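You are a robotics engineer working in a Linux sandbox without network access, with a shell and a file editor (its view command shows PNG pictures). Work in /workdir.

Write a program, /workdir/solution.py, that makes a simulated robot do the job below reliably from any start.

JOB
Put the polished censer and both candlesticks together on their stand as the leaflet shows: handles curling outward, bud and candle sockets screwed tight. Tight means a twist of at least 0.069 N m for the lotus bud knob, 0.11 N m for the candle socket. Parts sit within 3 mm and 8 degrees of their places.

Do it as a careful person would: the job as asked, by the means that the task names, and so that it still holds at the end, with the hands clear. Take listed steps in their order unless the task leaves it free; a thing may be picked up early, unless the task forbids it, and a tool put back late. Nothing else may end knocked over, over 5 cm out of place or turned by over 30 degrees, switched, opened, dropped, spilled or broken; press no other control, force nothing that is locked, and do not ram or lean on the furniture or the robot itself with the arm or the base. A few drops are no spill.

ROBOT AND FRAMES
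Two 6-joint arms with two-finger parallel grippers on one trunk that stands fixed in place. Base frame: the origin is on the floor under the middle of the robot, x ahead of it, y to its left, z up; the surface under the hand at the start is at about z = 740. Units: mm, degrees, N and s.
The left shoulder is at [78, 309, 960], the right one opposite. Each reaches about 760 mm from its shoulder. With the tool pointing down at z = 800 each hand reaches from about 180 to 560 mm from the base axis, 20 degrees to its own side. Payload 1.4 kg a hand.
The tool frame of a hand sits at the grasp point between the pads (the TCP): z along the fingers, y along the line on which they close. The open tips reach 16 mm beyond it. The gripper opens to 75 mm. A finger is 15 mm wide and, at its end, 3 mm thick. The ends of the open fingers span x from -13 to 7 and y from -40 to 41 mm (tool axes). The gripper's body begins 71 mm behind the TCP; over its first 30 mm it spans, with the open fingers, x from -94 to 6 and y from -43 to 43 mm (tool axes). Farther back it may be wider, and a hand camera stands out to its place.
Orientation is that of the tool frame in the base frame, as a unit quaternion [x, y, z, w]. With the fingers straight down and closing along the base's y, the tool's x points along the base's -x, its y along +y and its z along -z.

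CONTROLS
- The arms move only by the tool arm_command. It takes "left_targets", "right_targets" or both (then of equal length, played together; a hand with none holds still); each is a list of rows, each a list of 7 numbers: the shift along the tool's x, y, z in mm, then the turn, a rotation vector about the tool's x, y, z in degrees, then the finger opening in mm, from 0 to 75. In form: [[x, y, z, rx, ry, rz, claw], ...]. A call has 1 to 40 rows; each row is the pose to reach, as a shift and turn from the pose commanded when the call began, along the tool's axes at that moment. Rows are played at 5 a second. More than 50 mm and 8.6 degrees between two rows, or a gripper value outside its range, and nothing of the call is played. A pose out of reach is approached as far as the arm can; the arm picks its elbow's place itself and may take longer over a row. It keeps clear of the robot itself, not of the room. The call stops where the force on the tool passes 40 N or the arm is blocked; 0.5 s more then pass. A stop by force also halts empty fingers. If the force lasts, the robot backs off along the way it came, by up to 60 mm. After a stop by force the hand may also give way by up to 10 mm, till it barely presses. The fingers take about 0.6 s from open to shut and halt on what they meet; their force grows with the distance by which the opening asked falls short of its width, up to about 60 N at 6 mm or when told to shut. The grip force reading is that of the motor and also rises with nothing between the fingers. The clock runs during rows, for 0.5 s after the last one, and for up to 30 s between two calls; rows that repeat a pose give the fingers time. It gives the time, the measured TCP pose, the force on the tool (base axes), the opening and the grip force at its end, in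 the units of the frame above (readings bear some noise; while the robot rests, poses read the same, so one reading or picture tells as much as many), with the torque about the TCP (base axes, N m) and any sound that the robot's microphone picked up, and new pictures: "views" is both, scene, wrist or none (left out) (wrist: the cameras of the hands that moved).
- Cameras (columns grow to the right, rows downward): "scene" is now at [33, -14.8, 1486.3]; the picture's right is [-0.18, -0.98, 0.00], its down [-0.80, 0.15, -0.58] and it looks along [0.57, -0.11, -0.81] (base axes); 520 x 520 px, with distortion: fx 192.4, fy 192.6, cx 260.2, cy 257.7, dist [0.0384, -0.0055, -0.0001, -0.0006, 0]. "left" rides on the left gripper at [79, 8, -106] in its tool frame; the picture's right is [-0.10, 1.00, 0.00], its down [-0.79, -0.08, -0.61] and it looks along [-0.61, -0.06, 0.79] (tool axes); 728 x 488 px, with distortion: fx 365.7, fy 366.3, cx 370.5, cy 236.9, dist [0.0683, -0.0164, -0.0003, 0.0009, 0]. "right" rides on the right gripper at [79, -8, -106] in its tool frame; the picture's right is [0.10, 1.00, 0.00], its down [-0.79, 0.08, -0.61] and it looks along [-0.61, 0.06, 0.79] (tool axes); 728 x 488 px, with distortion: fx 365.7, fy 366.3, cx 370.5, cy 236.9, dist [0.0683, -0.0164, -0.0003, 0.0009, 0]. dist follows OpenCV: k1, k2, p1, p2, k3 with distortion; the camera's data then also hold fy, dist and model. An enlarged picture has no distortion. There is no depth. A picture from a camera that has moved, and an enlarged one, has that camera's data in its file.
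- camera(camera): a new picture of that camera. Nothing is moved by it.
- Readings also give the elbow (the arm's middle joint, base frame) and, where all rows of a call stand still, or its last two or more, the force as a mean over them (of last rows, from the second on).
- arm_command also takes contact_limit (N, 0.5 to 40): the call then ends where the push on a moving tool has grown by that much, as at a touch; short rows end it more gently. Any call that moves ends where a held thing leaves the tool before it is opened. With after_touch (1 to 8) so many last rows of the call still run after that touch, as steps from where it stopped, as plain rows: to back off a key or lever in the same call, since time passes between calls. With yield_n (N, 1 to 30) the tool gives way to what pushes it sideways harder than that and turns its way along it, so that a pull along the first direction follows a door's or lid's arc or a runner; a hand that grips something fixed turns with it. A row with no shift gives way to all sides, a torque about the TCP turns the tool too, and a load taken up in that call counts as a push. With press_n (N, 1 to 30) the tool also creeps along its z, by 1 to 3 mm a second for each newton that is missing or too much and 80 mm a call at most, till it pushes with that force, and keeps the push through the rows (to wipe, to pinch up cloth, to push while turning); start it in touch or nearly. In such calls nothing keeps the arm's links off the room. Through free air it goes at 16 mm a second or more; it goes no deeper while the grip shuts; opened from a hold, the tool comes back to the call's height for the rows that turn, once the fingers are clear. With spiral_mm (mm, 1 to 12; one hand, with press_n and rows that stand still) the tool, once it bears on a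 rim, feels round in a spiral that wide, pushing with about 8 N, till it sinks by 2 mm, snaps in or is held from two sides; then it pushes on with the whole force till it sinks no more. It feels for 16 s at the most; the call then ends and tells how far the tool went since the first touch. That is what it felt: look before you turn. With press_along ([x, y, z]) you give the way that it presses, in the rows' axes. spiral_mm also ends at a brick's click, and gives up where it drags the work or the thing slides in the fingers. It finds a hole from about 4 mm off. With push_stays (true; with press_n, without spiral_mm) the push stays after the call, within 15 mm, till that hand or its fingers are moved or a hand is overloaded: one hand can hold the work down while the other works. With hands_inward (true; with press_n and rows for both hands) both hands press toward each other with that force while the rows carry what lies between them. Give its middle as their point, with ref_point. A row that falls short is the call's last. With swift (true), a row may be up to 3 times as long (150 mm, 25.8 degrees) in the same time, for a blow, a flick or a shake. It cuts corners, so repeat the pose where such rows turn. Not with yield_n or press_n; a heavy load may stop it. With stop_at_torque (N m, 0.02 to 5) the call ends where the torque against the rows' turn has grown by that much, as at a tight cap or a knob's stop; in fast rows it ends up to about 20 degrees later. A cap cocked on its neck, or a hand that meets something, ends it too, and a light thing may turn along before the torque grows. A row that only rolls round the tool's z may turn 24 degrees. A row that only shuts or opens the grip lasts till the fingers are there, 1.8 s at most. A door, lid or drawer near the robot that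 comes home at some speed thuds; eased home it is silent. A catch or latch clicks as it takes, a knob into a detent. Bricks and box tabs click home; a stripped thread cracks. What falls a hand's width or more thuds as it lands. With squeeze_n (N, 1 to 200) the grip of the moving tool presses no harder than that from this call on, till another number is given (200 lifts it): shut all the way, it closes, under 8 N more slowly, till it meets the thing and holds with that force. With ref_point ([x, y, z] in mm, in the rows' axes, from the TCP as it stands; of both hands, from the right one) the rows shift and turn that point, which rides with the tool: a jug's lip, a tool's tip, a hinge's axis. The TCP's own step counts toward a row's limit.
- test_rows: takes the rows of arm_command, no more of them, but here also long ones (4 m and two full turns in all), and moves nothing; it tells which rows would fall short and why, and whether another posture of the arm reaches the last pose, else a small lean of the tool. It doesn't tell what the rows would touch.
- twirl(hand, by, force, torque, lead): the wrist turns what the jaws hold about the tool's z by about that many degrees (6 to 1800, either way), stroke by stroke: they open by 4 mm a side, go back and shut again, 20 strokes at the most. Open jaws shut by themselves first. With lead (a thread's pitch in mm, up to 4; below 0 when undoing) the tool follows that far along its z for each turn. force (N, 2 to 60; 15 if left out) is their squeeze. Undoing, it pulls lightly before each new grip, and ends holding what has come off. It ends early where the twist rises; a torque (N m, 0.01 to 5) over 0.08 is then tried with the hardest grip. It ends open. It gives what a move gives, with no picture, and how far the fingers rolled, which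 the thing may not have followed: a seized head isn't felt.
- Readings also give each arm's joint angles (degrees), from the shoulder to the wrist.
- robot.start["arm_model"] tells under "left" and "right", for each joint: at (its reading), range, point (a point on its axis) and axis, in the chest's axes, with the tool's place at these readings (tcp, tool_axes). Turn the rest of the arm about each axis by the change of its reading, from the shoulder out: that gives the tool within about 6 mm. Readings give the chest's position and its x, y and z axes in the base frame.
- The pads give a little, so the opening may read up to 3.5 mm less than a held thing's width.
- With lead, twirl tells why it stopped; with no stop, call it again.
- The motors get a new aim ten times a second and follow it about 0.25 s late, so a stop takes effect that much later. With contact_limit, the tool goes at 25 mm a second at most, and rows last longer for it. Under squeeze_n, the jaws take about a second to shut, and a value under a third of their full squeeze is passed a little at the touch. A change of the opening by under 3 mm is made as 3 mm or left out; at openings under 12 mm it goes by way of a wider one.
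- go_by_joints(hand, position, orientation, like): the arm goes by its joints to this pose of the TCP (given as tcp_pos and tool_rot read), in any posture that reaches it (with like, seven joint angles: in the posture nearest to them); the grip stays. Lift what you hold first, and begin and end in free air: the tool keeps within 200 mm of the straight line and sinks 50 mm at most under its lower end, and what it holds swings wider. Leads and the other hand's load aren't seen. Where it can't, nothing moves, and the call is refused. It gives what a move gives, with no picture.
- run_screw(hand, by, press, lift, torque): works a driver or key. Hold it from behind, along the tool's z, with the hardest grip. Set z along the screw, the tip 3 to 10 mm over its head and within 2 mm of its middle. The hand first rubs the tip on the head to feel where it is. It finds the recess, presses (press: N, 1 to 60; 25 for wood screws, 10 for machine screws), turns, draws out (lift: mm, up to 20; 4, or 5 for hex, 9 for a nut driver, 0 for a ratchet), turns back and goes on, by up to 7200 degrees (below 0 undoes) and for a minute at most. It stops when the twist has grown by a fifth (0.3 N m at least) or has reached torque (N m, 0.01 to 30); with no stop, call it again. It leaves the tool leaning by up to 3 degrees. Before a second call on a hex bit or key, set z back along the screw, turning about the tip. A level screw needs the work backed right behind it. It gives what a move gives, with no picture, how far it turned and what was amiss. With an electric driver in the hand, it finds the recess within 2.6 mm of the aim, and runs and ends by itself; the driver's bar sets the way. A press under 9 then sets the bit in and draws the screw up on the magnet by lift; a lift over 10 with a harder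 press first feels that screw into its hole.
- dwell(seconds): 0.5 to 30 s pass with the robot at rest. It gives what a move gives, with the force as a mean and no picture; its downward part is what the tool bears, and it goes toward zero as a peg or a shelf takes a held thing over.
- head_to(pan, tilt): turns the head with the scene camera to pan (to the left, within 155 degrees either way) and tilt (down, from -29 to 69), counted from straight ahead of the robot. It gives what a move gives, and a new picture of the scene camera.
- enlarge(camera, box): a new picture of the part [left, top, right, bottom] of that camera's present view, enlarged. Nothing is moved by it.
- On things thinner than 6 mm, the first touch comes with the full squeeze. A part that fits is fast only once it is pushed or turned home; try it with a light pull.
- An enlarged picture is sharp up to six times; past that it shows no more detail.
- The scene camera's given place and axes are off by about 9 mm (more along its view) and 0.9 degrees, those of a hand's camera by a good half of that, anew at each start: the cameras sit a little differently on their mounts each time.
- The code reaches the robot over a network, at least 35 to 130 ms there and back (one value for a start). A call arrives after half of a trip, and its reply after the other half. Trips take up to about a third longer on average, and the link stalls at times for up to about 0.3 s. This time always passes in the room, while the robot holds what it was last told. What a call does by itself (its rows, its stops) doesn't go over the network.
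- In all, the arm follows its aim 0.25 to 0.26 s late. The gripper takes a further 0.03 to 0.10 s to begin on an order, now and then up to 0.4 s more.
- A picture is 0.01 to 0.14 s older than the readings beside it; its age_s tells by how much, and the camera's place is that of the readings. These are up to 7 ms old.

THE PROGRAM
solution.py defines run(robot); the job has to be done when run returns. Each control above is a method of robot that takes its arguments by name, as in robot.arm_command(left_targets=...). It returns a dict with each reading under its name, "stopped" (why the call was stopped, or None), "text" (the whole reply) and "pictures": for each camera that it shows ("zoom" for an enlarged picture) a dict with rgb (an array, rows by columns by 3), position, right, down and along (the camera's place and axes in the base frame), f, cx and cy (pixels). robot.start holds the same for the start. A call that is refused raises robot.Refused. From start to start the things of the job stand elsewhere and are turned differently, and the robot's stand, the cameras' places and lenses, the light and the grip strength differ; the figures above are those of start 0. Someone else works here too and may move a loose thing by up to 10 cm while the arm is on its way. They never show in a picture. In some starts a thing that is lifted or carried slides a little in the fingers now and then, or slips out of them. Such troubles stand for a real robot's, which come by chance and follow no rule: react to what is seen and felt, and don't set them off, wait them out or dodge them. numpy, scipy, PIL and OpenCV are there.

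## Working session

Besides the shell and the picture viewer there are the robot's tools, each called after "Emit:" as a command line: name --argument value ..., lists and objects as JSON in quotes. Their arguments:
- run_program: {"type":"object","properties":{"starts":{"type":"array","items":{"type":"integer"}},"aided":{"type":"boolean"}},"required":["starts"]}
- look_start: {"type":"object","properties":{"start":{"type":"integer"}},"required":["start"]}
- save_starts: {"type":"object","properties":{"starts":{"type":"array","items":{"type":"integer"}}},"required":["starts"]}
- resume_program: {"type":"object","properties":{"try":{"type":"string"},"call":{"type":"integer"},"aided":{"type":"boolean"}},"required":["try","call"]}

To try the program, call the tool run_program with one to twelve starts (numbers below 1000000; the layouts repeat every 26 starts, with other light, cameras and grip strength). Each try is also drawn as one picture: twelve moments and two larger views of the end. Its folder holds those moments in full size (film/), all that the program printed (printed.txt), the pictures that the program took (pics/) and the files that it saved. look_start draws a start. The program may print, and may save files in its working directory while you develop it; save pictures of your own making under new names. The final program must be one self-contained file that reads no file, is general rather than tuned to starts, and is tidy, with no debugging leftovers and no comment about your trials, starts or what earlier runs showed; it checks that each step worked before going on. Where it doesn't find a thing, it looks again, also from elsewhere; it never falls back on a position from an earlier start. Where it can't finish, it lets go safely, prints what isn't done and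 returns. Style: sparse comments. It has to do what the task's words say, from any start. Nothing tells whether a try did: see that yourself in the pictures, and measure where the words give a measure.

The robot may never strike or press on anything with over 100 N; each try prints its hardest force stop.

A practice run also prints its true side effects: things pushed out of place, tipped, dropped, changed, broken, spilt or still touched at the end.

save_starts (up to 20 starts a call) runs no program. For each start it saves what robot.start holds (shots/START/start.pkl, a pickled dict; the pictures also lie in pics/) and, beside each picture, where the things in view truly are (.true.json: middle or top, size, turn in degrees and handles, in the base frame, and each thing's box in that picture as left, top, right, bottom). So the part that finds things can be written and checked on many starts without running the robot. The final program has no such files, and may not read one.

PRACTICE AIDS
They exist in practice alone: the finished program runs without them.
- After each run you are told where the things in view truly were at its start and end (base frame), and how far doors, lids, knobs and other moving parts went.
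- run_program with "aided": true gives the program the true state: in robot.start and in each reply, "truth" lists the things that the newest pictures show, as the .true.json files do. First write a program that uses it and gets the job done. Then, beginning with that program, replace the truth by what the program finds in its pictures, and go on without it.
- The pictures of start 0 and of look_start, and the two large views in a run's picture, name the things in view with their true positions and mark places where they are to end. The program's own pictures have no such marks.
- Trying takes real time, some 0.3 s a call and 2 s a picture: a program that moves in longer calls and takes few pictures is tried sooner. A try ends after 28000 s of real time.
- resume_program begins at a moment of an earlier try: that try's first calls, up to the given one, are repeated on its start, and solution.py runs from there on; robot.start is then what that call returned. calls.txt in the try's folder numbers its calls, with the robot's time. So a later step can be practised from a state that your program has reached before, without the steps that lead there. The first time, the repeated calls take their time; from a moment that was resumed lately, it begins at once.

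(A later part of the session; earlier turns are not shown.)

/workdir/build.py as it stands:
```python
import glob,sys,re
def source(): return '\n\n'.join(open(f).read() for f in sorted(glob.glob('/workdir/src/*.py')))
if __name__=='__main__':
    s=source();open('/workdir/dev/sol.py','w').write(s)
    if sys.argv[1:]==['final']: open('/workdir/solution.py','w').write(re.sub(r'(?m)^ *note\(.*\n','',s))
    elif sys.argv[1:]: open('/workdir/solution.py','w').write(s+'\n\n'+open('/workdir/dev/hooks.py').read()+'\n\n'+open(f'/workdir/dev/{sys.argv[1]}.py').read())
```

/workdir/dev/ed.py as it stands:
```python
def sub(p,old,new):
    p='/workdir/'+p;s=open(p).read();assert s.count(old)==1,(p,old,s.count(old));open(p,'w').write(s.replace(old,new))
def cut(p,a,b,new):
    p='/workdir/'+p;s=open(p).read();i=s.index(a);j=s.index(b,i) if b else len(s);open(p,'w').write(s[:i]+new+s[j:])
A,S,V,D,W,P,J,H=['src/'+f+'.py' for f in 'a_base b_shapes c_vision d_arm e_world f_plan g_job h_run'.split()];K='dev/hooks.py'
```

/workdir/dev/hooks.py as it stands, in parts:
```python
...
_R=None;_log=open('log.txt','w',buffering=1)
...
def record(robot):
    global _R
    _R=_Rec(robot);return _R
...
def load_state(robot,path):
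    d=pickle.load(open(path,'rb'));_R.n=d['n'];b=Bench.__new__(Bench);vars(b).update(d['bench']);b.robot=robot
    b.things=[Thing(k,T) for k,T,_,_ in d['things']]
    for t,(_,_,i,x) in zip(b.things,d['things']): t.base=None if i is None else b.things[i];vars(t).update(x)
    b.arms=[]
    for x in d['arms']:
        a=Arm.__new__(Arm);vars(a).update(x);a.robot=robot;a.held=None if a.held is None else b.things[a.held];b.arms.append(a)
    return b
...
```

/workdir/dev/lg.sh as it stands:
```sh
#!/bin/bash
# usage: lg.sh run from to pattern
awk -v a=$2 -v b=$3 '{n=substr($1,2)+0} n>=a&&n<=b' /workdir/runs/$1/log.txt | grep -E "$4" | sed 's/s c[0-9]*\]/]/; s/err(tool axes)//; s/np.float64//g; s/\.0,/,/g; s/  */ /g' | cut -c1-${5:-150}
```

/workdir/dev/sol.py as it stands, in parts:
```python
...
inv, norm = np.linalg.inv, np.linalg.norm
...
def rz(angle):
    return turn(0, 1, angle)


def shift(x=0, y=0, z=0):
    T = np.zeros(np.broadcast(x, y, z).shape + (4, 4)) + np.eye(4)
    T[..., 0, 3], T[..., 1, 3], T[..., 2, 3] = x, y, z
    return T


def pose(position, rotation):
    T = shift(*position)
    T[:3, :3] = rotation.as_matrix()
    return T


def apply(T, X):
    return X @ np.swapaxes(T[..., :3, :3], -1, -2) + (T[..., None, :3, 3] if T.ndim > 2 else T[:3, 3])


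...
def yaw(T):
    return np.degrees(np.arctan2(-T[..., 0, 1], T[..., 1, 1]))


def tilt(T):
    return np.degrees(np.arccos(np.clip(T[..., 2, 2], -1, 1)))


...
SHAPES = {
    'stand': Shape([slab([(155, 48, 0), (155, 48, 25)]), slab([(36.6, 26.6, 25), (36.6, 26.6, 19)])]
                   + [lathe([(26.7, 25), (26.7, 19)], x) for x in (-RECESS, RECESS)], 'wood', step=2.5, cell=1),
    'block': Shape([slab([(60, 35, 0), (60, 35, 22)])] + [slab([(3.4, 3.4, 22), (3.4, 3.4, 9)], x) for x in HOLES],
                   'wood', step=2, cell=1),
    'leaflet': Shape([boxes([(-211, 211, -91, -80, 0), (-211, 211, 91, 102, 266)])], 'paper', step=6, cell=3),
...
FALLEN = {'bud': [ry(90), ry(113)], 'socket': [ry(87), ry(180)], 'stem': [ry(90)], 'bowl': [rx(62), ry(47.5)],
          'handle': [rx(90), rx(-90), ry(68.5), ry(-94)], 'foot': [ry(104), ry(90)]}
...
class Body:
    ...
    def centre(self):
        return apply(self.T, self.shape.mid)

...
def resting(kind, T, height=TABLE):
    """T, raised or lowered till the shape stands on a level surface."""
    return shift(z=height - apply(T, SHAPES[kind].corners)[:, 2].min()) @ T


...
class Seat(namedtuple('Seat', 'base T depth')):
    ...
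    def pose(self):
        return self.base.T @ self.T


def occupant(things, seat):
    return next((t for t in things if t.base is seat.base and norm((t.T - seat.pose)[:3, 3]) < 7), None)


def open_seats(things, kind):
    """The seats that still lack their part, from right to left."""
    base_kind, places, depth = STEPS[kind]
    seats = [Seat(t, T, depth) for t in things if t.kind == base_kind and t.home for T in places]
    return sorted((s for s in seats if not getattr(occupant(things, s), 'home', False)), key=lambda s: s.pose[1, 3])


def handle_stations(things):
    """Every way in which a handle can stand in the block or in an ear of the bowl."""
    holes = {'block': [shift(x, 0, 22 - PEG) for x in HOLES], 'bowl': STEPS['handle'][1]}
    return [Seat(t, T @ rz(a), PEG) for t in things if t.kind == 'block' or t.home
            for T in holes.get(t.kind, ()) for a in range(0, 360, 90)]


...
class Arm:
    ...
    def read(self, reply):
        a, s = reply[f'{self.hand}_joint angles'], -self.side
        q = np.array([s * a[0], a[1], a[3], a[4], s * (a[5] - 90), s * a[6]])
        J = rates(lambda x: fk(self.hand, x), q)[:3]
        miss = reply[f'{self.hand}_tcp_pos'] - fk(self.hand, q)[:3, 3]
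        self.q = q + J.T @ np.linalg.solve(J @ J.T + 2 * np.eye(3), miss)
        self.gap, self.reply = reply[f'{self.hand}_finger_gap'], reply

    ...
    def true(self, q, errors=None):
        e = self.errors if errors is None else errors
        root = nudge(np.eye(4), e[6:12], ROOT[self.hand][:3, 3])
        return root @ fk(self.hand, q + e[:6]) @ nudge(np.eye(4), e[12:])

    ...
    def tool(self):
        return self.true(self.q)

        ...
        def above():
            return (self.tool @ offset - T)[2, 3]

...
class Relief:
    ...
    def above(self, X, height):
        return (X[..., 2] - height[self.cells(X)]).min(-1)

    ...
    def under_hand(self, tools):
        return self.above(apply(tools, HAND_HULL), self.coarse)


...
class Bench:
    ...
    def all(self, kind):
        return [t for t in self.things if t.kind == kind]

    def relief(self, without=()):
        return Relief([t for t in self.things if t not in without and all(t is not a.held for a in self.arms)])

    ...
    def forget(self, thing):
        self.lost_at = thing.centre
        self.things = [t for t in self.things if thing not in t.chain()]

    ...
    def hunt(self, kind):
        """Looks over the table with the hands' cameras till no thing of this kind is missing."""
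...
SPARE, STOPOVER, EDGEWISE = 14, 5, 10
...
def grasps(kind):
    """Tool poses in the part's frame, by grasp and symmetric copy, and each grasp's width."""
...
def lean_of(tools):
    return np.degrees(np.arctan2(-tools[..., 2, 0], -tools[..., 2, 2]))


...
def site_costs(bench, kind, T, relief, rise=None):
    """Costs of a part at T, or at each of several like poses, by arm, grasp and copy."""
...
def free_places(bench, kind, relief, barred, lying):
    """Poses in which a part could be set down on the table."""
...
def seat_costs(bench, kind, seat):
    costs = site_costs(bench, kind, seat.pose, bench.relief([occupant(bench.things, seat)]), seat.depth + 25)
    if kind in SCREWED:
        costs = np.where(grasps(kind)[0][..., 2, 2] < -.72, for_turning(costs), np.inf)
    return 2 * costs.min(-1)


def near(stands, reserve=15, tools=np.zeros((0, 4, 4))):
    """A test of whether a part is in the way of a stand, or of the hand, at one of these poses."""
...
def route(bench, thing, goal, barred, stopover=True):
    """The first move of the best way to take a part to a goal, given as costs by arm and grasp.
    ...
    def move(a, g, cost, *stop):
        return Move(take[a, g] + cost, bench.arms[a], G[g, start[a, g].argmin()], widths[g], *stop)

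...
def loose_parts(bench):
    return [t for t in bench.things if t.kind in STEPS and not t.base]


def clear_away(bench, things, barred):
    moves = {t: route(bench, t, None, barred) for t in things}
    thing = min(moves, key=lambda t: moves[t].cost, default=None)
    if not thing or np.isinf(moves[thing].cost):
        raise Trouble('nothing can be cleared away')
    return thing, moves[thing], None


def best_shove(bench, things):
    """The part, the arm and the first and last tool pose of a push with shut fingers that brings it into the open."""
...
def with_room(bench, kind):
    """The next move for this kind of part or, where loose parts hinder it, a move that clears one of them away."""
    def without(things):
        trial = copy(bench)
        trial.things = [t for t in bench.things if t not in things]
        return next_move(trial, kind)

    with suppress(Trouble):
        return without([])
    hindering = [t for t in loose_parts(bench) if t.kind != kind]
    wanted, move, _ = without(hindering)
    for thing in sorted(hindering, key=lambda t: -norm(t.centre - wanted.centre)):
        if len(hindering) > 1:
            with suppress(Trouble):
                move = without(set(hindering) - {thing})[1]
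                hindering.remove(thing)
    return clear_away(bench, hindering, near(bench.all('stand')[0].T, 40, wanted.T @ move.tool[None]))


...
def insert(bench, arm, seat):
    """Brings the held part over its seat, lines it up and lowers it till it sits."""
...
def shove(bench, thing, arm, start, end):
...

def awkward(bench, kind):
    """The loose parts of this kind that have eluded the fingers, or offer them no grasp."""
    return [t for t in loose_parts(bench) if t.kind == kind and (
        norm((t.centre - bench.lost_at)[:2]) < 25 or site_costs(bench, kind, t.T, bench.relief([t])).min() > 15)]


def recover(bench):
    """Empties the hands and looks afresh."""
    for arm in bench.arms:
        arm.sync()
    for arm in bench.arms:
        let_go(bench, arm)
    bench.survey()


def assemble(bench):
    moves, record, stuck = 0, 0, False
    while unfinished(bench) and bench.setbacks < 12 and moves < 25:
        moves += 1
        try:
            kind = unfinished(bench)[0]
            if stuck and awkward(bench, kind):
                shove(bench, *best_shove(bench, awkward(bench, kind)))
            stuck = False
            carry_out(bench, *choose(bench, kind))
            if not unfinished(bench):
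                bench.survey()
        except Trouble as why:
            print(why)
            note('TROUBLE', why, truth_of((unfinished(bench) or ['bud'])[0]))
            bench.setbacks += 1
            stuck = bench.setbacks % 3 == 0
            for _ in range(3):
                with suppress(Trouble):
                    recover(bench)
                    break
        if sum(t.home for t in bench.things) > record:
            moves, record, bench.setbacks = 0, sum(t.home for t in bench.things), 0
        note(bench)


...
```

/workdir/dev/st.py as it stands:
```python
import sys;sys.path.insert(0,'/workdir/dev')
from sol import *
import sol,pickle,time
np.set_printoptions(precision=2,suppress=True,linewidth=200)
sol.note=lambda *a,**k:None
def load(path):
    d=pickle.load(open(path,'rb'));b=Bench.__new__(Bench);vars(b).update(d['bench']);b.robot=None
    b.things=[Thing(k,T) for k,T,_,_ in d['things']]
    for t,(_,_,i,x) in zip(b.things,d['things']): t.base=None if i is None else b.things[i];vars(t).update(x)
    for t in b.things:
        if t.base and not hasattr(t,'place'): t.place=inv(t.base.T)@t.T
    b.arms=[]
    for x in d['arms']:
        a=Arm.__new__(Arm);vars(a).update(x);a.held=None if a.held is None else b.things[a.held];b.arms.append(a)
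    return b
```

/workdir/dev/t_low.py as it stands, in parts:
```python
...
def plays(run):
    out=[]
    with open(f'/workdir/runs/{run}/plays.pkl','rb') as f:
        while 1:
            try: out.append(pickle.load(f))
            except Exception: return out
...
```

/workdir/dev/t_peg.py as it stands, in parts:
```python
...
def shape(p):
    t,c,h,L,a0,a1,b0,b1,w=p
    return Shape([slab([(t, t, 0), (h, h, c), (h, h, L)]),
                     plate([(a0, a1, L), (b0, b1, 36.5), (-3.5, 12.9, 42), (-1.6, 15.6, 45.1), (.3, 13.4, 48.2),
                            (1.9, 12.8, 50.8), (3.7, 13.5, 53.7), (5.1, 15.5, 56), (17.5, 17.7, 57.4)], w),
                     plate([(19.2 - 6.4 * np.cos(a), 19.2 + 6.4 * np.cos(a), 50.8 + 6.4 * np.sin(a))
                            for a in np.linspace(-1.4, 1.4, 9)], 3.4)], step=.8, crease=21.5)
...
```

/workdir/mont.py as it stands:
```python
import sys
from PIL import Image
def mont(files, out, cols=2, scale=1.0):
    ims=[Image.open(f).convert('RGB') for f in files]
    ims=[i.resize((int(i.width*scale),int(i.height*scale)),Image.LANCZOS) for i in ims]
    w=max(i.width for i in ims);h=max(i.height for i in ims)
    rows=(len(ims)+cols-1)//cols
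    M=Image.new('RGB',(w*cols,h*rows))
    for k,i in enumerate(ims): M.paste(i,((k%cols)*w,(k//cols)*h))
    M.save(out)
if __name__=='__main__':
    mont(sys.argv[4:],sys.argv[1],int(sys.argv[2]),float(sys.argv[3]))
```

```bash
cd /workdir/dev; export OPENBLAS_NUM_THREADS=1; (timeout 560 python t_fall.py 1 048_start16 048_start18 049_start20 049_start23 > /tmp/f1.txt 2>&1 &  timeout 560 python t_fall.py 2 049_start24 054_start26 054_start28 054_start29 > /tmp/f2.txt 2>&1; wait); cat /tmp/f1.txt /tmp/f2.txt | sed "s/'//g; s/hand>//g" | cut -c1-190
```

```text
(True, [x, x, table(t94,w6,c43), block(w6,l60,c34), bowl(w6,l20,c6)])
048_start16 0 [637. 467. 765.] 52 True [x, x, table(t90,w14,c79), bowl(w14,l60,c55), bowl(w6,l10,c21)] 5
048_start16 1 [606. 459. 765.] -162 False [x, x, x, shove, x, x, x, shove, x, x, x, shove] 17
048_start16 2 [635. 440. 769.] -166 True [x, x, foot>table(t0,w6,c6), bowl(w6,l-30,c32), bowl(w6,l15,c24)] 14
048_start16 3 [599. 433. 776.] 109 False [x, x, x, shove, x, x, x, noshove] 10
048_start16 0 [646. 440. 765.] 145 True [x, x, table(t90,w14,c77), bowl(w14,l60,c55), bowl(w6,l10,c21)] 5
048_start16 1 [598. 430. 765.] -90 True [x, x, foot>table(t0,w6,c6), table(t90,w14,c71), bowl(w14,l65,c53), bowl(w6,l15,c18)] 14
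048_start16 2 [615. 484. 747.] -7 True [x, x, table(t68,w6,c61), bowl(w6,l50,c33), bowl(w6,l15,c24)] 5
048_start16 3 [610. 446. 776.] -11 True [bowl(w6,l-55,c14)] 0
048_start18 0 [463. 323. 765.] -136 True [table(t90,w14,c52), block(w14,l55,c32), bowl(w6,l15,c1)] 1
048_start18 1 [455. 320. 765.] -30 True [table(t90,w14,c55), block(w14,l55,c36), bowl(w6,l15,c1)] 1
048_start18 2 [491. 231. 769.] 165 True [block(w6,l-20,c10), bowl(w6,l15,c1)] 1
048_start18 3 [474. 253. 776.] -53 True [block(w6,l-40,c15), bowl(w6,l15,c1)] 1
048_start18 0 [444. 246. 765.] -58 True [table(t90,w14,c52), block(w14,l55,c32), bowl(w6,l15,c1)] 1
048_start18 1 [464. 252. 765.] -89 True [table(t90,w14,c54), block(w14,l55,c36), bowl(w6,l15,c1)] 1
048_start18 2 [450. 270. 769.] -114 True [block(w6,l-30,c11), bowl(w6,l15,c1)] 1
048_start18 3 [479. 220. 776.] -71 True [bowl(w6,l60,c13)] 0
049_start20 0 [556. 483. 765.] -52 True [stem>table(t0,w24,c5), table(t90,w14,c53), block(w14,l55,c36), bowl(w6,l20,c3)] 10
049_start20 1 [562. 454. 765.] -128 True [x, x, table(t90,w14,c114), block(w14,l55,c75), bowl(w6,l15,c42)] 4
049_start20 2 [539. 413. 769.] 101 True [x, x, x, shove, x, x, x, shove, block(w6,l55,c19), bowl(w6,l15,c6)] 11
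049_start20 3 [557. 460. 776.] -70 True [x, x, x, shove, table(t94,w6,c80), block(w6,l60,c69), bowl(w6,l15,c40)] 7
049_start20 0 [563. 423. 765.] -148 True [x, x, block(w14,l55,c57), bowl(w6,l20,c4)] 3
049_start20 1 [521. 448. 765.] -122 True [x, x, table(t90,w14,c94), block(w14,l55,c75), bowl(w6,l15,c42)] 4
049_start20 2 [600. 459. 769.] 76 False [x, x, x, shove, x, x, x, noshove] 8
049_start20 3 [551. 452. 776.] 114 True [x, x, x, shove, table(t94,w6,c79), block(w6,l60,c69), bowl(w6,l15,c40)] 7
049_start23 0 [381. 363. 765.] 152 True [block(w14,l55,c33), bowl(w6,l15,c1)] 1
049_start23 1 [305. 367. 743.] 137 True [table(t90,w14,c49), block(w14,l55,c33), bowl(w6,l15,c1)] 2
049_start23 2 [414. 367. 769.] -68 True [block(w6,l40,c11), bowl(w6,l15,c1)] 1
049_start23 3 [331. 433. 754.] 92 True [sock>table(t87,w22.0,c16), table(t94,w6,c17), bowl(w6,l60,c11)] 8
049_start23 0 [360. 377. 765.] -85 True [table(t90,w14,c49), block(w14,l55,c33), bowl(w6,l15,c1)] 2
049_start23 1 [414. 373. 765.] 135 True [table(t90,w14,c49), block(w14,l55,c33), bowl(w6,l15,c1)] 2
049_start23 2 [359. 388. 769.] 164 True [block(w6,l-15,c9), bowl(w6,l15,c1)] 1
049_start23 3 [298. 393. 754.] 132 True [sock>table(t87,w22.0,c16), table(t94,w6,c18), bowl(w6,l60,c11)] 7
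(True, [x, x, table(t94,w6,c43), block(w6,l60,c34), bowl(w6,l20,c6)])
049_start24 0 [550. 368. 765.] -67 True [table(t90,w14,c52), block(w14,l55,c34), bowl(w6,l15,c3)] 2
049_start24 1 [458. 449. 743.] -98 True [table(t90,w14,c49), block(w14,l55,c33), bowl(w6,l15,c2)] 2
049_start24 2 [532. 413. 769.] 99 True [block(w6,l55,c16), bowl(w6,l15,c2)] 1
049_start24 3 [524. 421. 776.] 54 True [bowl(w6,l-50,c13)] 0
049_start24 0 [532. 359. 765.] 152 True [table(t90,w14,c52), block(w14,l55,c34), bowl(w6,l15,c3)] 2
049_start24 1 [540. 405. 765.] -114 True [table(t90,w14,c50), block(w14,l55,c33), bowl(w6,l15,c2)] 2
049_start24 2 [548. 355. 769.] 125 True [bowl(w6,l25,c10)] 0
049_start24 3 [550. 398. 776.] -81 True [table(t94,w6,c24), bowl(w6,l-50,c13)] 1
054_start26 0 [587. 218. 765.] 170 True [x, x, x, shove, x, x, x, shove, table(t90,w14,c76), bowl(w14,l55,c54), bowl(w6,l5,c20)] 11
054_start26 1 [565. 130. 743.] 38 True [table(t90,w14,c54), bowl(w14,l-55,c37), bowl(w6,l30,c5)] 1
054_start26 2 [647. 198. 769.] 146 True [bowl(w6,l-30,c14), bowl(w6,l25,c5)] 1
054_start26 3 [616. 221. 776.] -50 True [bowl(w6,l-45,c13)] 0
054_start26 0 [607. 199. 765.] -139 True [x, x, bowl(w14,l-55,c53), bowl(w6,l10,c19)] 3
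054_start26 1 [625. 226. 765.] -147 True [table(t90,w14,c59), bowl(w14,l-55,c38), bowl(w6,l30,c5)] 1
054_start26 2 [632. 181. 769.] 71 False [x, x, x, shove, x, x, x, shove, x, x, x, shove] 15
054_start26 3 [645. 184. 776.] -143 True [dish>table(t0,w56,c5), foot>table(t0,w6,c5), table(t94,w6,c26), bowl(w6,l-50,c15)] 27
054_start28 0 [558. 410. 765.] 176 False [x, x, x, shove, x, x, x, shove, x, x, x, shove] 17
054_start28 1 [595. 437. 765.] -138 False [x, x, x, shove, x, x, x, shove, x, x, x, shove] 15
054_start28 2 [593. 420. 769.] 82 True [table(t68,w6,c20), block(w6,l45,c10), bowl(w6,l20,c2)] 1
054_start28 3 [657. 476. 754.] 15 True [x, x, table(t94,w6,c44), block(w6,l60,c34), bowl(w6,l20,c6)] 4
054_start28 0 [586. 439. 765.] -78 False [x, x, x, shove, x, x, x, shove, x, x, x, shove] 15
054_start28 1 [592. 437. 765.] 4 False [x, x, x, shove, x, x, x, shove, x, x, x, shove] 16
054_start28 2 [564. 470. 769.] -7 True [table(t68,w6,c16), block(w6,l55,c10), bowl(w6,l20,c2)] 1
054_start28 3 [566. 513. 754.] 18 True [x, x, table(t94,w6,c59), block(w6,l60,c34), bowl(w6,l20,c6)] 4
054_start29 0 [508. 216. 765.] -172 True [block(w14,l55,c36), bowl(w6,l-0,c2)] 1
054_start29 1 [505. 230. 765.] 76 True [bowl(w14,l-60,c52), bowl(w6,l65,c19)] 1
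054_start29 2 [479. 216. 769.] -139 True [table(t68,w6,c17), block(w6,l-30,c10), bowl(w6,l15,c2)] 1
054_start29 3 [494. 259. 776.] -14 True [bowl(w6,l-50,c14)] 0
054_start29 0 [526. 331. 743.] -157 True [x, x, x, shove, bowl(w14,l-55,c54), bowl(w6,l-0,c21)] 5
054_start29 1 [487. 311. 765.] 67 True [table(t90,w14,c51), block(w14,l55,c34), bowl(w6,l15,c1)] 1
054_start29 2 [469. 304. 769.] 31 True [block(w6,l55,c12), bowl(w6,l15,c2)] 0
054_start29 3 [504. 219. 776.] 139 True [table(t94,w6,c23), bowl(w6,l-60,c16)] 1
```

```bash
cd /workdir/dev; export OPENBLAS_NUM_THREADS=1; cat > t_fall3.py <<'E'
from st import *
B=load(f'/workdir/runs/{sys.argv[1]}/state_6.pkl');B.setbacks=2
h=[t for t in B.all('handle') if not t.home][0];blk=B.all('block')[0]
print(blk.centre,yaw(blk.T),[ (t.centre.round(),t.home) for t in B.all('handle')],B.all('stand')[0].centre,yaw(B.all('stand')[0].T))
h.T=resting('handle',shift(586,439)@rz(-78)@FALLEN['handle'][0]@shift(*-h.shape.mid),762);h.base=None
G,w=grasps('handle');rel=B.relief([h])
def show(c): return [(a,int(w[g]),round(float(lean_of(G[g,0]@np.eye(4)))),round(float(yaw(G[g,0]))),round(c[a,g])) for a,g in zip(*np.nonzero(np.isfinite(c))) if w[g]>6]
take=site_costs(B,'handle',h.T,rel).min(-1);print('take',show(take))
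for seat in open_seats(B.things,'handle'):
    goal=seat_costs(B,'handle',seat);print('goal',np.isfinite(goal).sum(1),show(goal))
    seats=[s for s in handle_stations(B.things) if occupant(B.things,s) in (None,h)]
    there=site_costs(B,'handle',np.array([s.pose for s in seats]),rel).min(-1)
    onward=STOPOVER+(there+goal).min((1,2));hops=STOPOVER+(there[:,None]+there).min((2,3))
    for _ in range(2): onward=np.minimum(onward,(hops+onward).min(1))
    for s,t,o in zip(seats,there,onward): print(s.base.kind,s.pose[:2,3].round(),round(float(yaw(s.pose))),o.round(),show(t))
    goal=np.minimum(goal,(there+onward[:,None,None]).min(0))
    places=free_places(B,'handle',rel,near(B.all('stand')[0].T),True)
    th=site_costs(B,'handle',places,rel).min(-1);on=(th+goal).min((1,2));print(len(places),np.isfinite(on).sum(),[(p[:2,3].round(),round(float(tilt(p))),round(float(yaw(p)))) for p in places[np.isfinite(on)] if abs(tilt(p)-90)<1])
E
python t_fall3.py 054_start28 | cut -c1-300
```

```text
[587.77 434.38 751.  ] 95.26763756853134 [(array([429.,  74., 843.]), True), (array([595., 463., 778.]), False)] [457.28 120.44 752.5 ] 59.99578223654474
take [(np.int64(0), 14, -75, 90, 14), (np.int64(0), 14, -70, 90, 11), (np.int64(0), 14, -65, 90, 10), (np.int64(0), 14, -60, 90, 11), (np.int64(0), 14, -55, 90, 11)]
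goal [14  0] []
block [590. 406.] 95 inf [(np.int64(0), 14, 55, -90, 13)]
block [590. 406.] -175 12.0 []
block [590. 406.] -85 inf [(np.int64(0), 14, 55, 90, 13)]
block [590. 406.] 5 8.0 []
block [585. 462.] 95 inf [(np.int64(0), 14, 55, -90, 13)]
block [585. 462.] -175 12.0 []
block [585. 462.] -85 inf [(np.int64(0), 14, 55, 90, 13)]
block [585. 462.] 5 9.0 []
bowl [480. 158.] 59 7.0 []
bowl [480. 158.] 149 20.0 []
bowl [480. 158.] -121 25.0 []
bowl [480. 158.] -31 24.0 []
160 6 []
```

```bash
cd /workdir; cat > /tmp/e.py <<'E'
import sys;sys.path.insert(0,'/workdir/dev')
from ed import *
sub(H,"""            if stuck and awkward(bench, kind):
                shove(bench, *best_shove(bench, awkward(bench, kind)))
            stuck = False
""","""            if troubled:
                troubled = False
                remedy(bench, kind)
""")
sub(H,"moves, record, stuck = 0, 0, False","moves, record, troubled = 0, 0, False")
sub(H,"""            bench.setbacks += 1
            stuck = bench.setbacks % 3 == 0
""","""            bench.setbacks, troubled = bench.setbacks + 1, True
""")
cut(H,"def awkward(","def recover(",'''def remedy(bench, kind):
    """Loose parts that keep eluding the fingers, or offer no grasp, get a closer look and then a push."""
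    awkward = [t for t in loose_parts(bench) if t.kind == kind and (
        norm((t.centre - bench.lost_at)[:2]) < 25 or site_costs(bench, kind, t.T, bench.relief([t])).min() > 15)]
    if awkward and bench.setbacks % 3 == 2:
        bench.forget(awkward[0])
        bench.hunt(kind)
    elif awkward and bench.setbacks % 3 == 0:
        shove(bench, *best_shove(bench, awkward))


''')
E
python /tmp/e.py; python build.py; grep -n "STATE 6\|STATE 7\|TROUBLE\|bring" runs/054_start28/log.txt | cut -c1-140 | sed -n 1,22p; sed -n 425,436p runs/054_start28/calls.txt | cut -c1-150; grep -n "bring\|STATE" runs/054_start27/log.txt | cut -c1-120 | sed -n 1,50p
```

```text
10:[43 55s c24] bring foot left 5.95 [358.52 126.7  794.25] True
23:[67 111s c35] bring stand left 9.57 [462.08  57.99 752.5 ] True
36:[99 152s c37] bring plinth right 4.60 [642.28  36.19 751.  ] False
53:[126 189s c39] TROUBLE the stand is not where it was []
62:[150 214s c41] bring plinth left 1.29 [568.53  59.51 751.  ] False
91:[182 256s c44] bring bowl right 1.50 [ 435.46 -386.31  774.4 ] False
119:[216 303s c48] bring lid left 0.02 [416.87 299.07 758.3 ] False
147:[256 357s c54] bring bud right 14.19 [361.39 -66.89 750.7 ] True
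159:[278 398s c55] bring bud left 0.14 [356.16 -92.52 755.8 ] False
216:[383 630s c59] bring handle left 2.89 [600.75 407.8  778.4 ] False
243:[419 687s c62] STATE 6
244:[419 687s c63] bring handle left 2.97 [595.39 463.47 778.4 ] False
249:[431 709s c63] TROUBLE the left arm stopped in row 5 (left hand): the held thing left the tool; the commanded pose is now the measured o
256:[448 722s c65] TROUBLE no handle is within reach []
263:[464 734s c67] TROUBLE no handle is within reach []
270:[480 747s c69] TROUBLE nothing can be pushed into the open []
277:[496 758s c72] TROUBLE no handle is within reach []
284:[512 771s c74] TROUBLE no handle is within reach []
291:[528 783s c76] TROUBLE nothing can be pushed into the open []
298:[544 795s c78] TROUBLE no handle is within reach []
305:[560 807s c80] TROUBLE no handle is within reach []
312:[576 819s c82] TROUBLE nothing can be pushed into the open []
425 702.8 s arm_command
426 702.8 s camera
427 704.1 s arm_command
428 705.7 s arm_command
429 705.8 s camera
430 707.2 s arm_command
431 709.2 s arm_command
432 710.0 s go_by_joints
433 710.8 s go_by_joints
434 712.2 s arm_command
435 713.2 s arm_command
436 714.6 s arm_command
10:[43 57s c12] bring bud left 19.90 [639.48  90.15 750.7 ] True
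22:[65 98s c13] STATE 1
23:[65 98s c14] bring plinth left 0.32 [327.83  90.53 751.  ] False
79:[143 189s c18] STATE 2
80:[143 189s c18] bring bowl right 3.01 [598.25 -37.28 774.4 ] False
107:[179 235s c20] STATE 3
108:[179 235s c20] bring lid left 0.22 [ 345.3  -143.34  758.3 ] False
135:[211 284s c23] STATE 4
136:[211 284s c26] bring bud right 11.10 [297.76 -58.28 750.7 ] True
148:[233 324s c28] bring bud left 0.11 [296.95 -65.04 755.8 ] False
200:[334 554s c31] STATE 5
201:[334 554s c31] bring handle left 0.59 [499.23 345.86 778.4 ] False
228:[374 612s c35] STATE 6
229:[374 612s c35] bring handle left 5.78 [518.78 399.18 778.4 ] False
257:[415 676s c38] STATE 7
258:[415 676s c38] bring foot right 0.21 [ 452.56 -202.    794.25] False
285:[453 729s c41] STATE 8
286:[453 729s c41] bring foot left 0.09 [362.44 302.92 794.25] False
313:[489 780s c44] STATE 9
314:[489 780s c44] bring stem right 0.29 [ 566.38 -362.55  767.5 ] False
338:[518 826s c47] STATE 10
339:[518 826s c47] bring stem left 0.06 [346.12 433.63 767.5 ] False
362:[548 872s c49] STATE 11
363:[548 872s c49] bring dish right 0.03 [ 367.89 -389.59  746.5 ] False
390:[587 924s c53] STATE 12
391:[587 924s c53] bring dish left 0.06 [304.52 184.69 746.5 ] False
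414:[615 966s c56] STATE 13
415:[615 966s c64] bring socket left 16.15 [456.53 552.35 751.7 ] True
431:[631 988s c73] bring socket left 12.20 [435.83 603.17 751.7 ] True
443:[655 1029s c74] bring socket left 0.73 [325.15 537.2  755.  ] False
513:[774 1276s c77] bring socket right 1.06 [444.24 -29.89 872.3 ] False
524:[799 1325s c79] STATE 14
525:[799 1325s c84] bring socket right 15.93 [ 530.73 -249.16  751.7 ] True
537:[822 1362s c87] bring socket right 11.01 [ 476.23 -268.68  751.7 ] True
549:[845 1398s c89] bring socket left 0.14 [ 294.15 -150.99  755.  ] False
609:[938 1588s c94] STATE 15
```

```bash
cd /workdir; cat > /tmp/e.py <<'E'
import sys;sys.path.insert(0,'/workdir/dev')
from ed import *
sub(P,"""    return clear_away(bench, hindering, near(bench.all('stand')[0].T, 40, wanted.T @ move.tool[None]))""",
"""    in_the_way = near(bench.all('stand')[0].T, 40, wanted.T @ move.tool[None])
    return clear_away(bench, hindering, lambda kind, X: in_the_way(kind, X) or any(
        norm((t.centre - X)[:2]) < 90 * t.lifts for t in hindering))""")
E
python /tmp/e.py; cat > dev/x9.py <<'E'
def run(robot):
    robot=record(robot)
    B=load_state(robot,'/workdir/runs/054_start28/state_6.pkl');_R.n=431
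    for a in B.arms: a.read(robot.start);a.aim=a.q
    B.arms[0].opening=0
    B.forget([t for t in B.all('handle') if not t.home][0])
    B.setbacks=1
    recover(B)
    global unfinished
    _u=unfinished
    unfinished=lambda b:[k for k in _u(b) if k=='handle']
    assemble(B)
E
python build.py x9
```

```text
(no output)
```

Emit:
resume_program --try "054_start28" --call 431

```text
start 28: the program ran to its end; ended at 965 s after 277 calls; force stops 0; side effects: none; picture: runs/055_start28/film.png
truly, at the start (base frame, mm): altar stand middle [455.0, 53.0, 752.0], turned -92.0 degrees; censer plinth middle [634.0, 31.0, 751.0], turned 29.0 degrees; censer bowl middle [425.0, -389.0, 774.0], turned 23.0 degrees; censer lid middle [412.0, 294.0, 758.0], turned -147.0 degrees; censer handle middle [590.0, 456.0, 779.0], turned 5.0 degrees; candlestick foot middle [352.0, 121.0, 794.0], turned -12.0 degrees; candlestick stem middle [669.0, 198.0, 767.0], turned -11.0 degrees; wax dish middle [437.0, 519.0, 746.0], turned 70.0 degrees; candlestick foot middle [544.0, -200.0, 794.0], turned 70.0 degrees; candlestick stem middle [386.0, -206.0, 767.0], turned 11.0 degrees; wax dish middle [571.0, -74.0, 746.0], turned -116.0 degrees; lotus bud knob middle [353.0, -70.0, 750.0], turned 134.0 degrees; candle socket middle [584.0, 282.0, 751.0], turned 116.0 degrees; candle socket middle [670.0, -216.0, 751.0], turned -102.0 degrees; handle block middle [583.0, 427.0, 751.0], turned -85.0 degrees
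truly, at the end (base frame, mm): altar stand middle [451.0, 116.0, 752.0], turned -120.0 degrees; censer plinth middle [452.0, 116.0, 769.0], turned 60.0 degrees; censer bowl middle [452.0, 117.0, 807.0], turned 59.0 degrees; censer lid middle [453.0, 117.0, 854.0], turned -20.0 degrees; censer handle middle [508.0, 422.0, 743.0], turned -41.0 degrees; candlestick foot middle [353.0, 355.0, 794.0], turned 35.0 degrees; candlestick stem middle [669.0, 198.0, 767.0], turned -11.0 degrees; wax dish middle [437.0, 519.0, 746.0], turned 70.0 degrees; censer handle middle [424.0, 71.0, 843.0], turned -120.0 degrees; candlestick foot middle [544.0, -200.0, 794.0], turned 70.0 degrees; candlestick stem middle [386.0, -206.0, 767.0], turned 11.0 degrees; wax dish middle [571.0, -74.0, 746.0], turned -116.0 degrees; lotus bud knob middle [453.0, 117.0, 879.0], turned 140.0 degrees; candle socket middle [584.0, 282.0, 751.0], turned 116.0 degrees; candle socket middle [670.0, -216.0, 751.0], turned -102.0 degrees
no handle is within reach
no handle is within reach
no handle is within reach
the handle has left the fingers
no handle is within reach
no handle is within reach
no handle is within reach
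no handle is within reach
no handle is within reach
no handle is within reach
no handle is within reach
no handle is within reach
no handle is within reach
```

```bash
cd /workdir; dev/lg.sh 055_start28 0 720 "." 200 | head -60
```

```text
[447 721] inspect handle 283 0.46 0.45 0.55 [ 0. -0. 0.9 -0.4 0.2 0.3]
[447 721] inspect plinth 748 0.59 0.47 0.67 [ 0.1 -0. 1.6 -1.2 -2.4 1. ]
[447 721] inspect bowl 692 0.67 0.28 0.67 [ 0. -0. 0.2 -0.1 -0.3 -0. ]
[447 721] inspect lid 331 0.53 0.48 0.63 [ 0. 0. 0.7 -0. 0.5 0. ]
[447 721] inspect bud 117 0.50 0.36 0.56 [ 0. -0.1 0.6 0.4 0.2 -0. ]
[447 721] survey gone [] new ['hand'] missing []
[447 721] TROUBLE no handle is within reach []
[463 733] inspect handle 283 0.49 0.45 0.55 [ 0. -0. 0.8 -0.4 0.1 0.3]
[463 733] inspect plinth 751 0.59 0.49 0.68 [ 0.1 -0. 1.5 -1.1 -2.4 0.9]
[463 733] inspect bowl 687 0.67 0.30 0.67 [ 0. -0. 0.2 -0.1 -0.4 -0.1]
[463 733] inspect lid 332 0.55 0.47 0.63 [ 0. 0. 0.7 -0.1 0.4 0. ]
[463 733] inspect bud 117 0.54 0.36 0.58 [ 0. -0.1 0.5 0.3 0.1 -0. ]
[463 733] survey gone [] new [] missing []
[463 733] STATE 6
[463 733] shove handle left [623.04 434.77 779.28] [595.04 483.27 779.28] 40.00
[466 741] look left True d [ 0.1 -1.1 -1.7 0.1 -0. 0. ] bloc0.80/1.0 hand0.54/0.8
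[483 761] inspect handle 284 0.51 0.48 0.56 [ 0. -0. 0.7 -0.3 0. 0.3]
[483 761] inspect plinth 749 0.59 0.48 0.68 [ 0.1 -0. 1.4 -1. -2.3 0.9]
[483 761] inspect bowl 674 0.68 0.29 0.67 [ 0. -0. 0.2 -0.1 -0.4 -0.1]
[483 761] inspect lid 333 0.54 0.47 0.63 [ 0. 0. 0.7 -0.2 0.4 0. ]
[483 761] inspect bud 117 0.56 0.36 0.59 [ 0. -0. 0.5 0.2 0.1 -0. ]
[483 761] survey gone [] new ['hand'] missing []
[483 761] TROUBLE no handle is within reach []
[494 766] inspect handle 284 0.52 0.47 0.56 [ 0. -0. 0.6 -0.3 0. 0.3]
[494 766] inspect plinth 749 0.59 0.48 0.68 [ 0.1 -0. 1.5 -1.1 -2.4 0.8]
[494 766] inspect bowl 674 0.67 0.29 0.67 [ 0. -0. 0.1 -0.1 -0.4 -0.2]
[494 766] inspect lid 333 0.54 0.47 0.63 [ 0. 0. 0.7 -0.2 0.4 0. ]
[494 766] inspect bud 117 0.55 0.36 0.57 [ 0. -0. 0.4 0.2 0.1 -0. ]
[494 766] survey gone [] new [] missing []
[494 766] STATE 6
[494 766] TROUBLE no handle is within reach []
[505 771] inspect handle 284 0.53 0.47 0.56 [ 0. -0. 0.5 -0.4 0. 0.3]
[505 771] inspect plinth 749 0.59 0.49 0.69 [ 0.1 -0. 1.3 -0.7 -2.4 0.8]
[505 771] inspect bowl 670 0.67 0.28 0.67 [ 0. -0. 0.1 -0.1 -0.4 -0.2]
[505 771] inspect lid 333 0.54 0.47 0.63 [ 0. 0. 0.7 -0.2 0.5 0. ]
[505 771] inspect bud 117 0.55 0.36 0.57 [ 0. -0. 0.4 0.2 0.1 -0. ]
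[505 771] survey gone [] new [] missing []
[505 771] STATE 6
[505 771] bring handle left 68.16 [607.54 492.71 776.47] True
[508 779] look left True d [ 0.5 -0.1 1. 0.1 0. 0. ] bloc0.81/0.9 hand0.60/0.9
[508 779] hover [ 3.39 -5.5 1.86 0.49 -0.07 -1.52]
[512 783] look left True d [0.2 0.4 0.7 0. 0. 0. ] bloc0.80/0.9 hand0.57/0.6
[515 786] look left True d [-0.1 0. -0.1 -0. 0.1 0. ] bloc0.82/0.9 hand0.60/0.6
[516 787] picked handle [ 0.53 0.09 1.27 -0.45 0.37 -0.35] 5.10 6
[518 789] look left True d [-0.2 -0.1 -1.2 0.1 0. -0. ] bloc0.77/1.0
[518 789] fits 54.96 0.50 [-0.6 0.1 -0.3 -0.8 0.1 -0.2] 75.91 0.58 [-0.6 0.3 -1.1 -1.3 0.1 -0.1]
[518 789] held handle gap 5.1 None tilt 94 None
[521 794] look left True d [ 1. 1. 0.9 -0.1 0.2 -0. ] bloc0.62/0.7 stan0.62/0.7 plin0.27/0.2 sock0.27/0.4 foot0.44/0.7
[521 794] fits 54.78 0.51 [-0.4 -0.3 0.1 0.3 -0.4 0.5] 57.96 0.52 [-0.2 -0.4 0.2 0.8 -0.2 0.5]
[521 794] held handle gap 5.1 None tilt 94 None
[524 799] set down [-2.35 -1.43 -0.63 -0.37 0.68 -0.09] 0 0 67.40 [494.66 394.6 746.54]
[527 803] STATE 6
[527 803] bring handle left 36.81 [477.62 418.19 754.47] True
[530 808] look left True d [ 0.1 -0.1 0.2 -0.1 -0.1 0. ] bloc0.60/0.8 foot0.68/0.6 hand0.44/0.9
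[532 810] look left True d [ 0.2 -0.7 0.2 -0. 0. -0.1] bloc0.59/0.5 foot0.58/0.7 hand0.48/0.7
[535 813] look left True d [-0. 0.1 0. -0. 0. 0. ] bloc0.56/0.3 foot0.61/0.7 hand0.55/0.6
[536 814] picked handle [ 0.42 -0.55 0.62 -0.17 0.07 -0.22] 5.10 6
[538 816] look left True d [-0.2 -0.1 -0.6 -0. 0.1 -0. ] bloc0.63/0.9 foot0.72/0.6
[538 816] fits 43.80 0.44 [-0.3 -0. -0.1 0.4 -0.2 0. ] 55.73 0.47 [-0.7 0.2 0.9 -0.5 -0. -0.7]
[538 816] held handle gap 5.1 None tilt 94 None
```

```bash
cd /workdir; dev/lg.sh 055_start28 539 620 "." 200 | grep -v inspect | head -30; ls runs/055_start28/*.jpg | xargs -n1 basename | tr '\n' ' '; grep -c . runs/055_start28/log.txt
```

```text
[541 820] look left True d [ 0. 0.3 0.5 0.1 -0.1 0. ] dish0.68/0.7
[541 820] fits 60.51 0.49 [-0.1 0. 0.1 0.2 0.3 -0.1] 81.14 0.55 [-0.6 0.2 1. -1. 0.2 -0.7]
[541 820] held handle gap 5.1 None tilt 94 None
[543 824] set down [-2.19 -2.45 -0.74 -0.58 0.49 0.03] 0 0 36.07 [374.66 514.6 746.54]
[546 828] STATE 6
[546 828] bring handle left 28.69 [357.87 537.41 754.47] True
[549 837] look left True d [ 1.2 -0.3 -0.1 0.1 -0.1 0. ] dish0.74/0.6 hand0.60/0.9
[551 838] look left True d [ 0. 0.1 0.2 0.1 -0.1 -0. ] dish0.74/0.5 hand0.64/0.9
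[554 841] look left True d [-0.1 0.1 0.1 0.1 -0. -0. ] dish0.73/0.5 hand0.62/0.9
[555 843] picked handle [ 0.47 0.81 1.39 0.23 -0.03 -0.99] 5.40 6
[557 844] look left True d [-0.2 -0.1 -0.4 0. 0.1 -0. ] dish0.73/0.6
[557 844] fits 95.82 0.66 [-0. -0.2 -0.1 -0. 0.1 -0. ] 95.73 0.66 [ 0. -0.2 -0.3 -0.1 0. -0. ]
[557 844] held handle gap 5.4 None tilt 94 None
[560 853] look left True d [-0.2 0.2 -2. 0.1 0.3 0.2] hand0.58/0.7 stem0.60/0.8 bowl0.41/0.4 lid0.43/0.3 bud0.57/0.8
[560 853] fits -23.68 0.21 [-0.1 0.4 0.1 -0.2 -0.1 0.4] -17.82 0.23 [-0.1 0.6 0.1 -0.4 -0.1 0.7]
[560 853] held handle gap 5.4 None tilt 1 None
[560 853] TROUBLE the handle has left the fingers []
[565 858] look left True d [-0.2 0.5 -0.4 0.1 0.1 -0. ] hand0.67/0.8 stem0.65/0.8 foot0.50/0.8 bowl0.35/0.4 lid0.60/0.4 bud0.65/0.8
[565 858] fits -42.50 0.14 [-0.3 -0.3 -0.3 0.2 0.1 -0.2] -43.06 0.16 [ 3.9 0. 2.2 -0. 0.1 0.1]
[565 858] held handle gap 5.4 None tilt 1 None
[568 861] look left True d [ 0.1 -0.3 0.4 -0.1 -0.1 -0. ] hand0.57/0.7 stem0.63/0.8 bowl0.43/0.5 lid0.42/0.4 bud0.68/0.8
[568 861] fits -32.85 0.17 [ 0. 0.1 0.1 -0.1 -0.1 0. ] -36.25 0.17 [ 1. 0.3 0.7 -0.3 0. 0.2]
[568 861] held handle gap 5.4 None tilt 0 None
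[571 869] look left True d [ 0.1 -1.7 -0.1 -0.3 0.2 0.1] bloc0.68/0.7 dish0.57/0.1
[571 869] fits -68.17 0.04 [ 0.1 0. 0.1 -0. -0.1 0. ] -59.37 0.03 [-5.7 -0. 7.9 0. 0. -0.1]
[571 869] held handle gap 5.4 None tilt 95 None
[575 875] set down [ 0.88 12.06 26.38 9.49 1.28 -0.31] 0 0 6.66 [480. 479.32 746.54]
[589 887] survey gone [('handle', (0.25), (0.11))] new ['hand'] missing []
[589 887] STATE 6
[589 887] shove handle left [456.32 474.87 760.78] [495.92 435.27 760.78] 10.00
o0466.jpg o0508.jpg o0512.jpg o0515.jpg o0518.jpg o0521.jpg o0530.jpg o0532.jpg o0535.jpg o0538.jpg o0541.jpg o0549.jpg o0551.jpg o0554.jpg o0557.jpg o0560.jpg o0565.jpg o0568.jpg o0571.jpg o0592.jpg s0447.jpg s0463.jpg s0483.jpg s0494.jpg s0505.jpg s0589.jpg s0609.jpg s0620.jpg s0631.jpg s0642.jpg s0653.jpg s0664.jpg s0675.jpg s0686.jpg s0697.jpg s0708.jpg 174
```

```bash
cd /workdir; python mont.py v/a.png 3 0.7 runs/055_start28/o0557.jpg runs/055_start28/o0560.jpg runs/055_start28/o0565.jpg runs/055_start28/o0568.jpg runs/055_start28/o0571.jpg runs/055_start28/o0592.jpg
```

```text
(no output)
```

View /workdir/v/a.png

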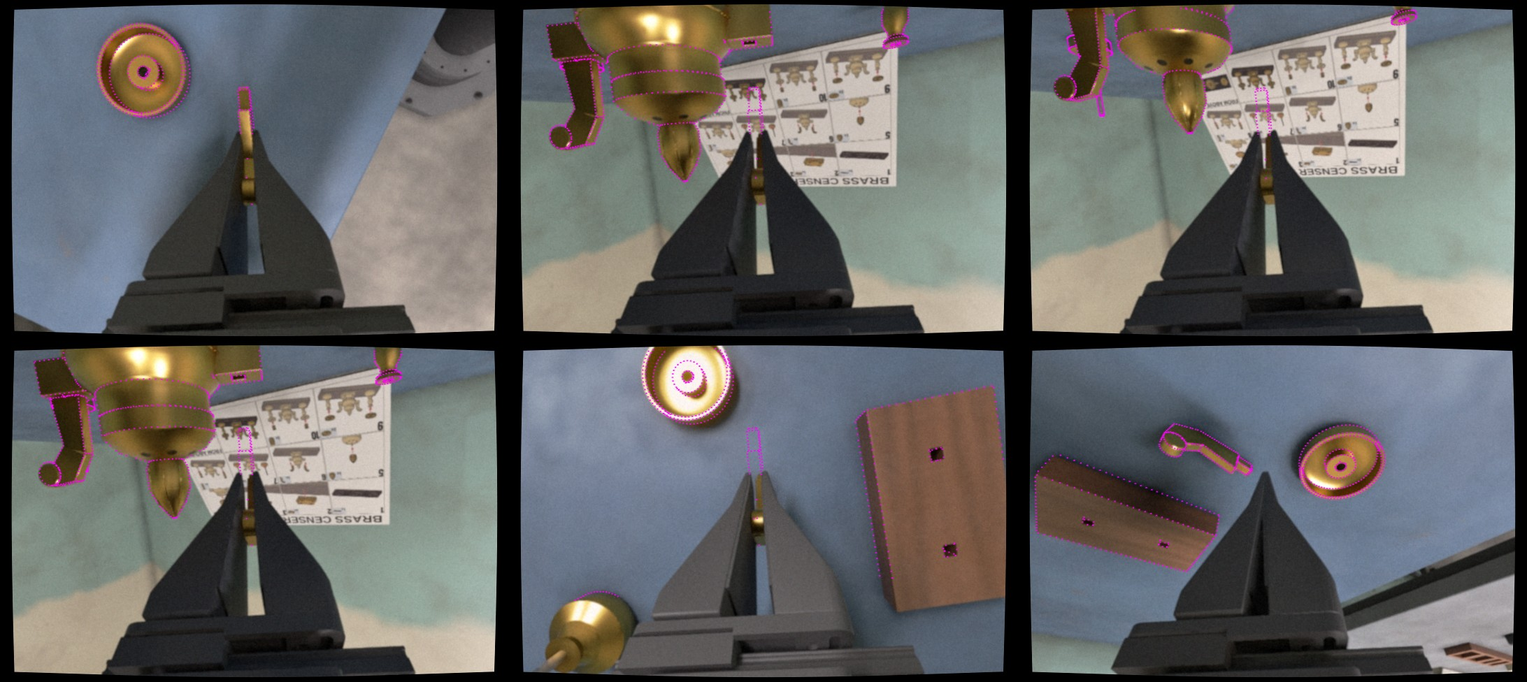

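```bash
cd /workdir/dev; export OPENBLAS_NUM_THREADS=1; cat t_low.py | head -20; cat > /tmp/t.py <<'E'
import sys;sys.path.insert(0,'/workdir/dev')
from st import *
f=open('/workdir/runs/055_start28/plays.pkl','rb');P=[]
try:
    while True: P.append(pickle.load(f))
except EOFError: pass
B=load('/workdir/runs/055_start28/state_6.pkl');arm=B.arms[0]
rel=B.relief([t for t in B.all('handle') if not t.home])
for p in P:
    if 555<=p['n']<=560:
        print(p['n'],p['by'],p['held'],p['force'],p['gap'],len(p['aims']))
        if p['held']:
            for q in p['aims'][::2]:
                T=arm.true(q);X=apply(T@p['grip'],SHAPES['handle'].rough)
                print('  ',T[:3,3].round(),round(float(lean_of(T))),round(float(yaw(T))),'handle clear',rel.above(X,rel.fine).round(),'hand',rel.under_hand(T).round(),q.round())
            print(p['grip'].round(2))
E
python /tmp/t.py; ls /workdir/runs/055_start28/film
```

```text
from st import *
def plays(run):
    out=[]
    with open(f'/workdir/runs/{run}/plays.pkl','rb') as f:
        while 1:
            try: out.append(pickle.load(f))
            except Exception: return out
if __name__=='__main__':
  for run in sys.argv[1:]:
    P=plays(run);k=0
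    for a,p,nx in zip(P,P[1:],P[2:]):
        if p['by'][:3]==['follow','lower','insert'] and p['held']=='handle' and a['by'][0]=='line_up':
            i=P.index(p) if 0 else None
            f=lambda q:(fk(p['hand'],q)@p['grip'])[:3,3]
            def side(q): 
                r=q.copy();r[1]=p['q0'][1];return (f(r)-f(p['q0'])).round(1)
            print(p['n'],'dq',(p['q']-p['q0']).round(2),'dz',(f(p['q'])-f(p['q0']))[2].round(1),'drift',side(p['q']),'then',(nx['q']-p['q']).round(2) if nx['by'][0]=='lower' else '',side(nx['q']) if nx['by'][0]=='lower' else '')
555 ['rest', 'fingers', 'grip'] None [-0.2, -1.1, -0.5] 5.4 4
556 ['follow', 'slide', 'withdraw'] handle [2.3, 5.1, -4.3] 5.4 5
   [355. 543. 780.] -34 120 handle clear 20.0 hand 44.0 [ 56.  55.  85.  58.  29. -56.]
   [355. 542. 794.] -34 120 handle clear 35.0 hand 59.0 [ 56.  53.  85.  60.  29. -56.]
   [356. 542. 801.] -34 120 handle clear 42.0 hand 66.0 [ 56.  52.  85.  60.  29. -56.]
[[ 0.5  -0.   -0.87 22.32]
 [-0.   -1.    0.    0.  ]
 [-0.87  0.   -0.5  30.76]
 [ 0.    0.    0.    1.  ]]
558 ['follow', 'swing', 'travel'] handle [1.0, 1.5, 3.0] 5.4 36
   [357. 548. 805.] -33 120 handle clear 46.0 hand 70.0 [ 56.  52.  84.  61.  29. -56.]
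   [359. 548. 825.] -34 120 handle clear 66.0 hand 90.0 [ 56.  50.  82.  64.  29. -56.]
   [361. 546. 866.] -34 120 handle clear 106.0 hand 130.0 [ 56.  45.  80.  71.  29. -57.]
   [359. 543. 906.] -34 120 handle clear 146.0 hand 170.0 [ 56.  41.  78.  77.  29. -57.]
   [371. 522. 900.] -29 110 handle clear 139.0 hand 169.0 [ 51.  38.  82.  71.  27. -51.]
   [390. 496. 893.] -24 98 handle clear 131.0 hand 166.0 [ 45.  35.  87.  63.  26. -46.]
   [408. 470. 887.] -17 86 handle clear 123.0 hand 167.0 [ 40.  32.  91.  56.  24. -41.]
   [425. 443. 882.] -9 72 handle clear 116.0 hand 170.0 [ 34.  29.  96.  48.  23. -35.]
   [441. 415. 879.] 0 58 handle clear 110.0 hand 108.0 [ 28.  27. 100.  40.  22. -30.]
   [454. 385. 877.] 10 43 handle clear 106.0 hand 86.0 [ 22.  24. 105.  32.  21. -24.]
   [466. 354. 878.] 20 29 handle clear 104.0 hand 73.0 [ 17.  21. 109.  24.  19. -19.]
   [475. 322. 881.] 29 15 handle clear 106.0 hand 108.0 [ 11.  18. 114.  16.  18. -13.]
   [481. 288. 887.] 38 3 handle clear 101.0 hand 152.0 [  5.  15. 119.   8.  17.  -8.]
   [483. 254. 894.] 46 -8 handle clear 94.0 hand 145.0 [ -1.  12. 123.   1.  16.  -3.]
   [481. 219. 905.] 52 -18 handle clear 103.0 hand 142.0 [ -6.   9. 128.  -7.  15.   3.]
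   [474. 184. 917.] 59 -27 handle clear 118.0 hand 143.0 [-12.   6. 132. -15.  13.   8.]
   [467. 165. 897.] 60 -31 handle clear 35.0 hand 120.0 [-15.   9. 136. -23.  13.  11.]
   [467. 165. 882.] 60 -31 handle clear 20.0 hand 105.0 [-15.  12. 138. -27.  13.  11.]
[[ 0.5  -0.   -0.87 22.29]
 [-0.   -1.    0.   -0.2 ]
 [-0.87  0.   -0.5  30.62]
 [ 0.    0.    0.    1.  ]]
00_0s.png
01_76s.png
02_111s.png
03_190s.png
04_299s.png
05_463s.png
06_641s.png
07_766s.png
08_887s.png
09_931s.png
10_948s.png
11_965s.png
```

```bash
cd /workdir; python build.py x1
```

```text
(no output)
```

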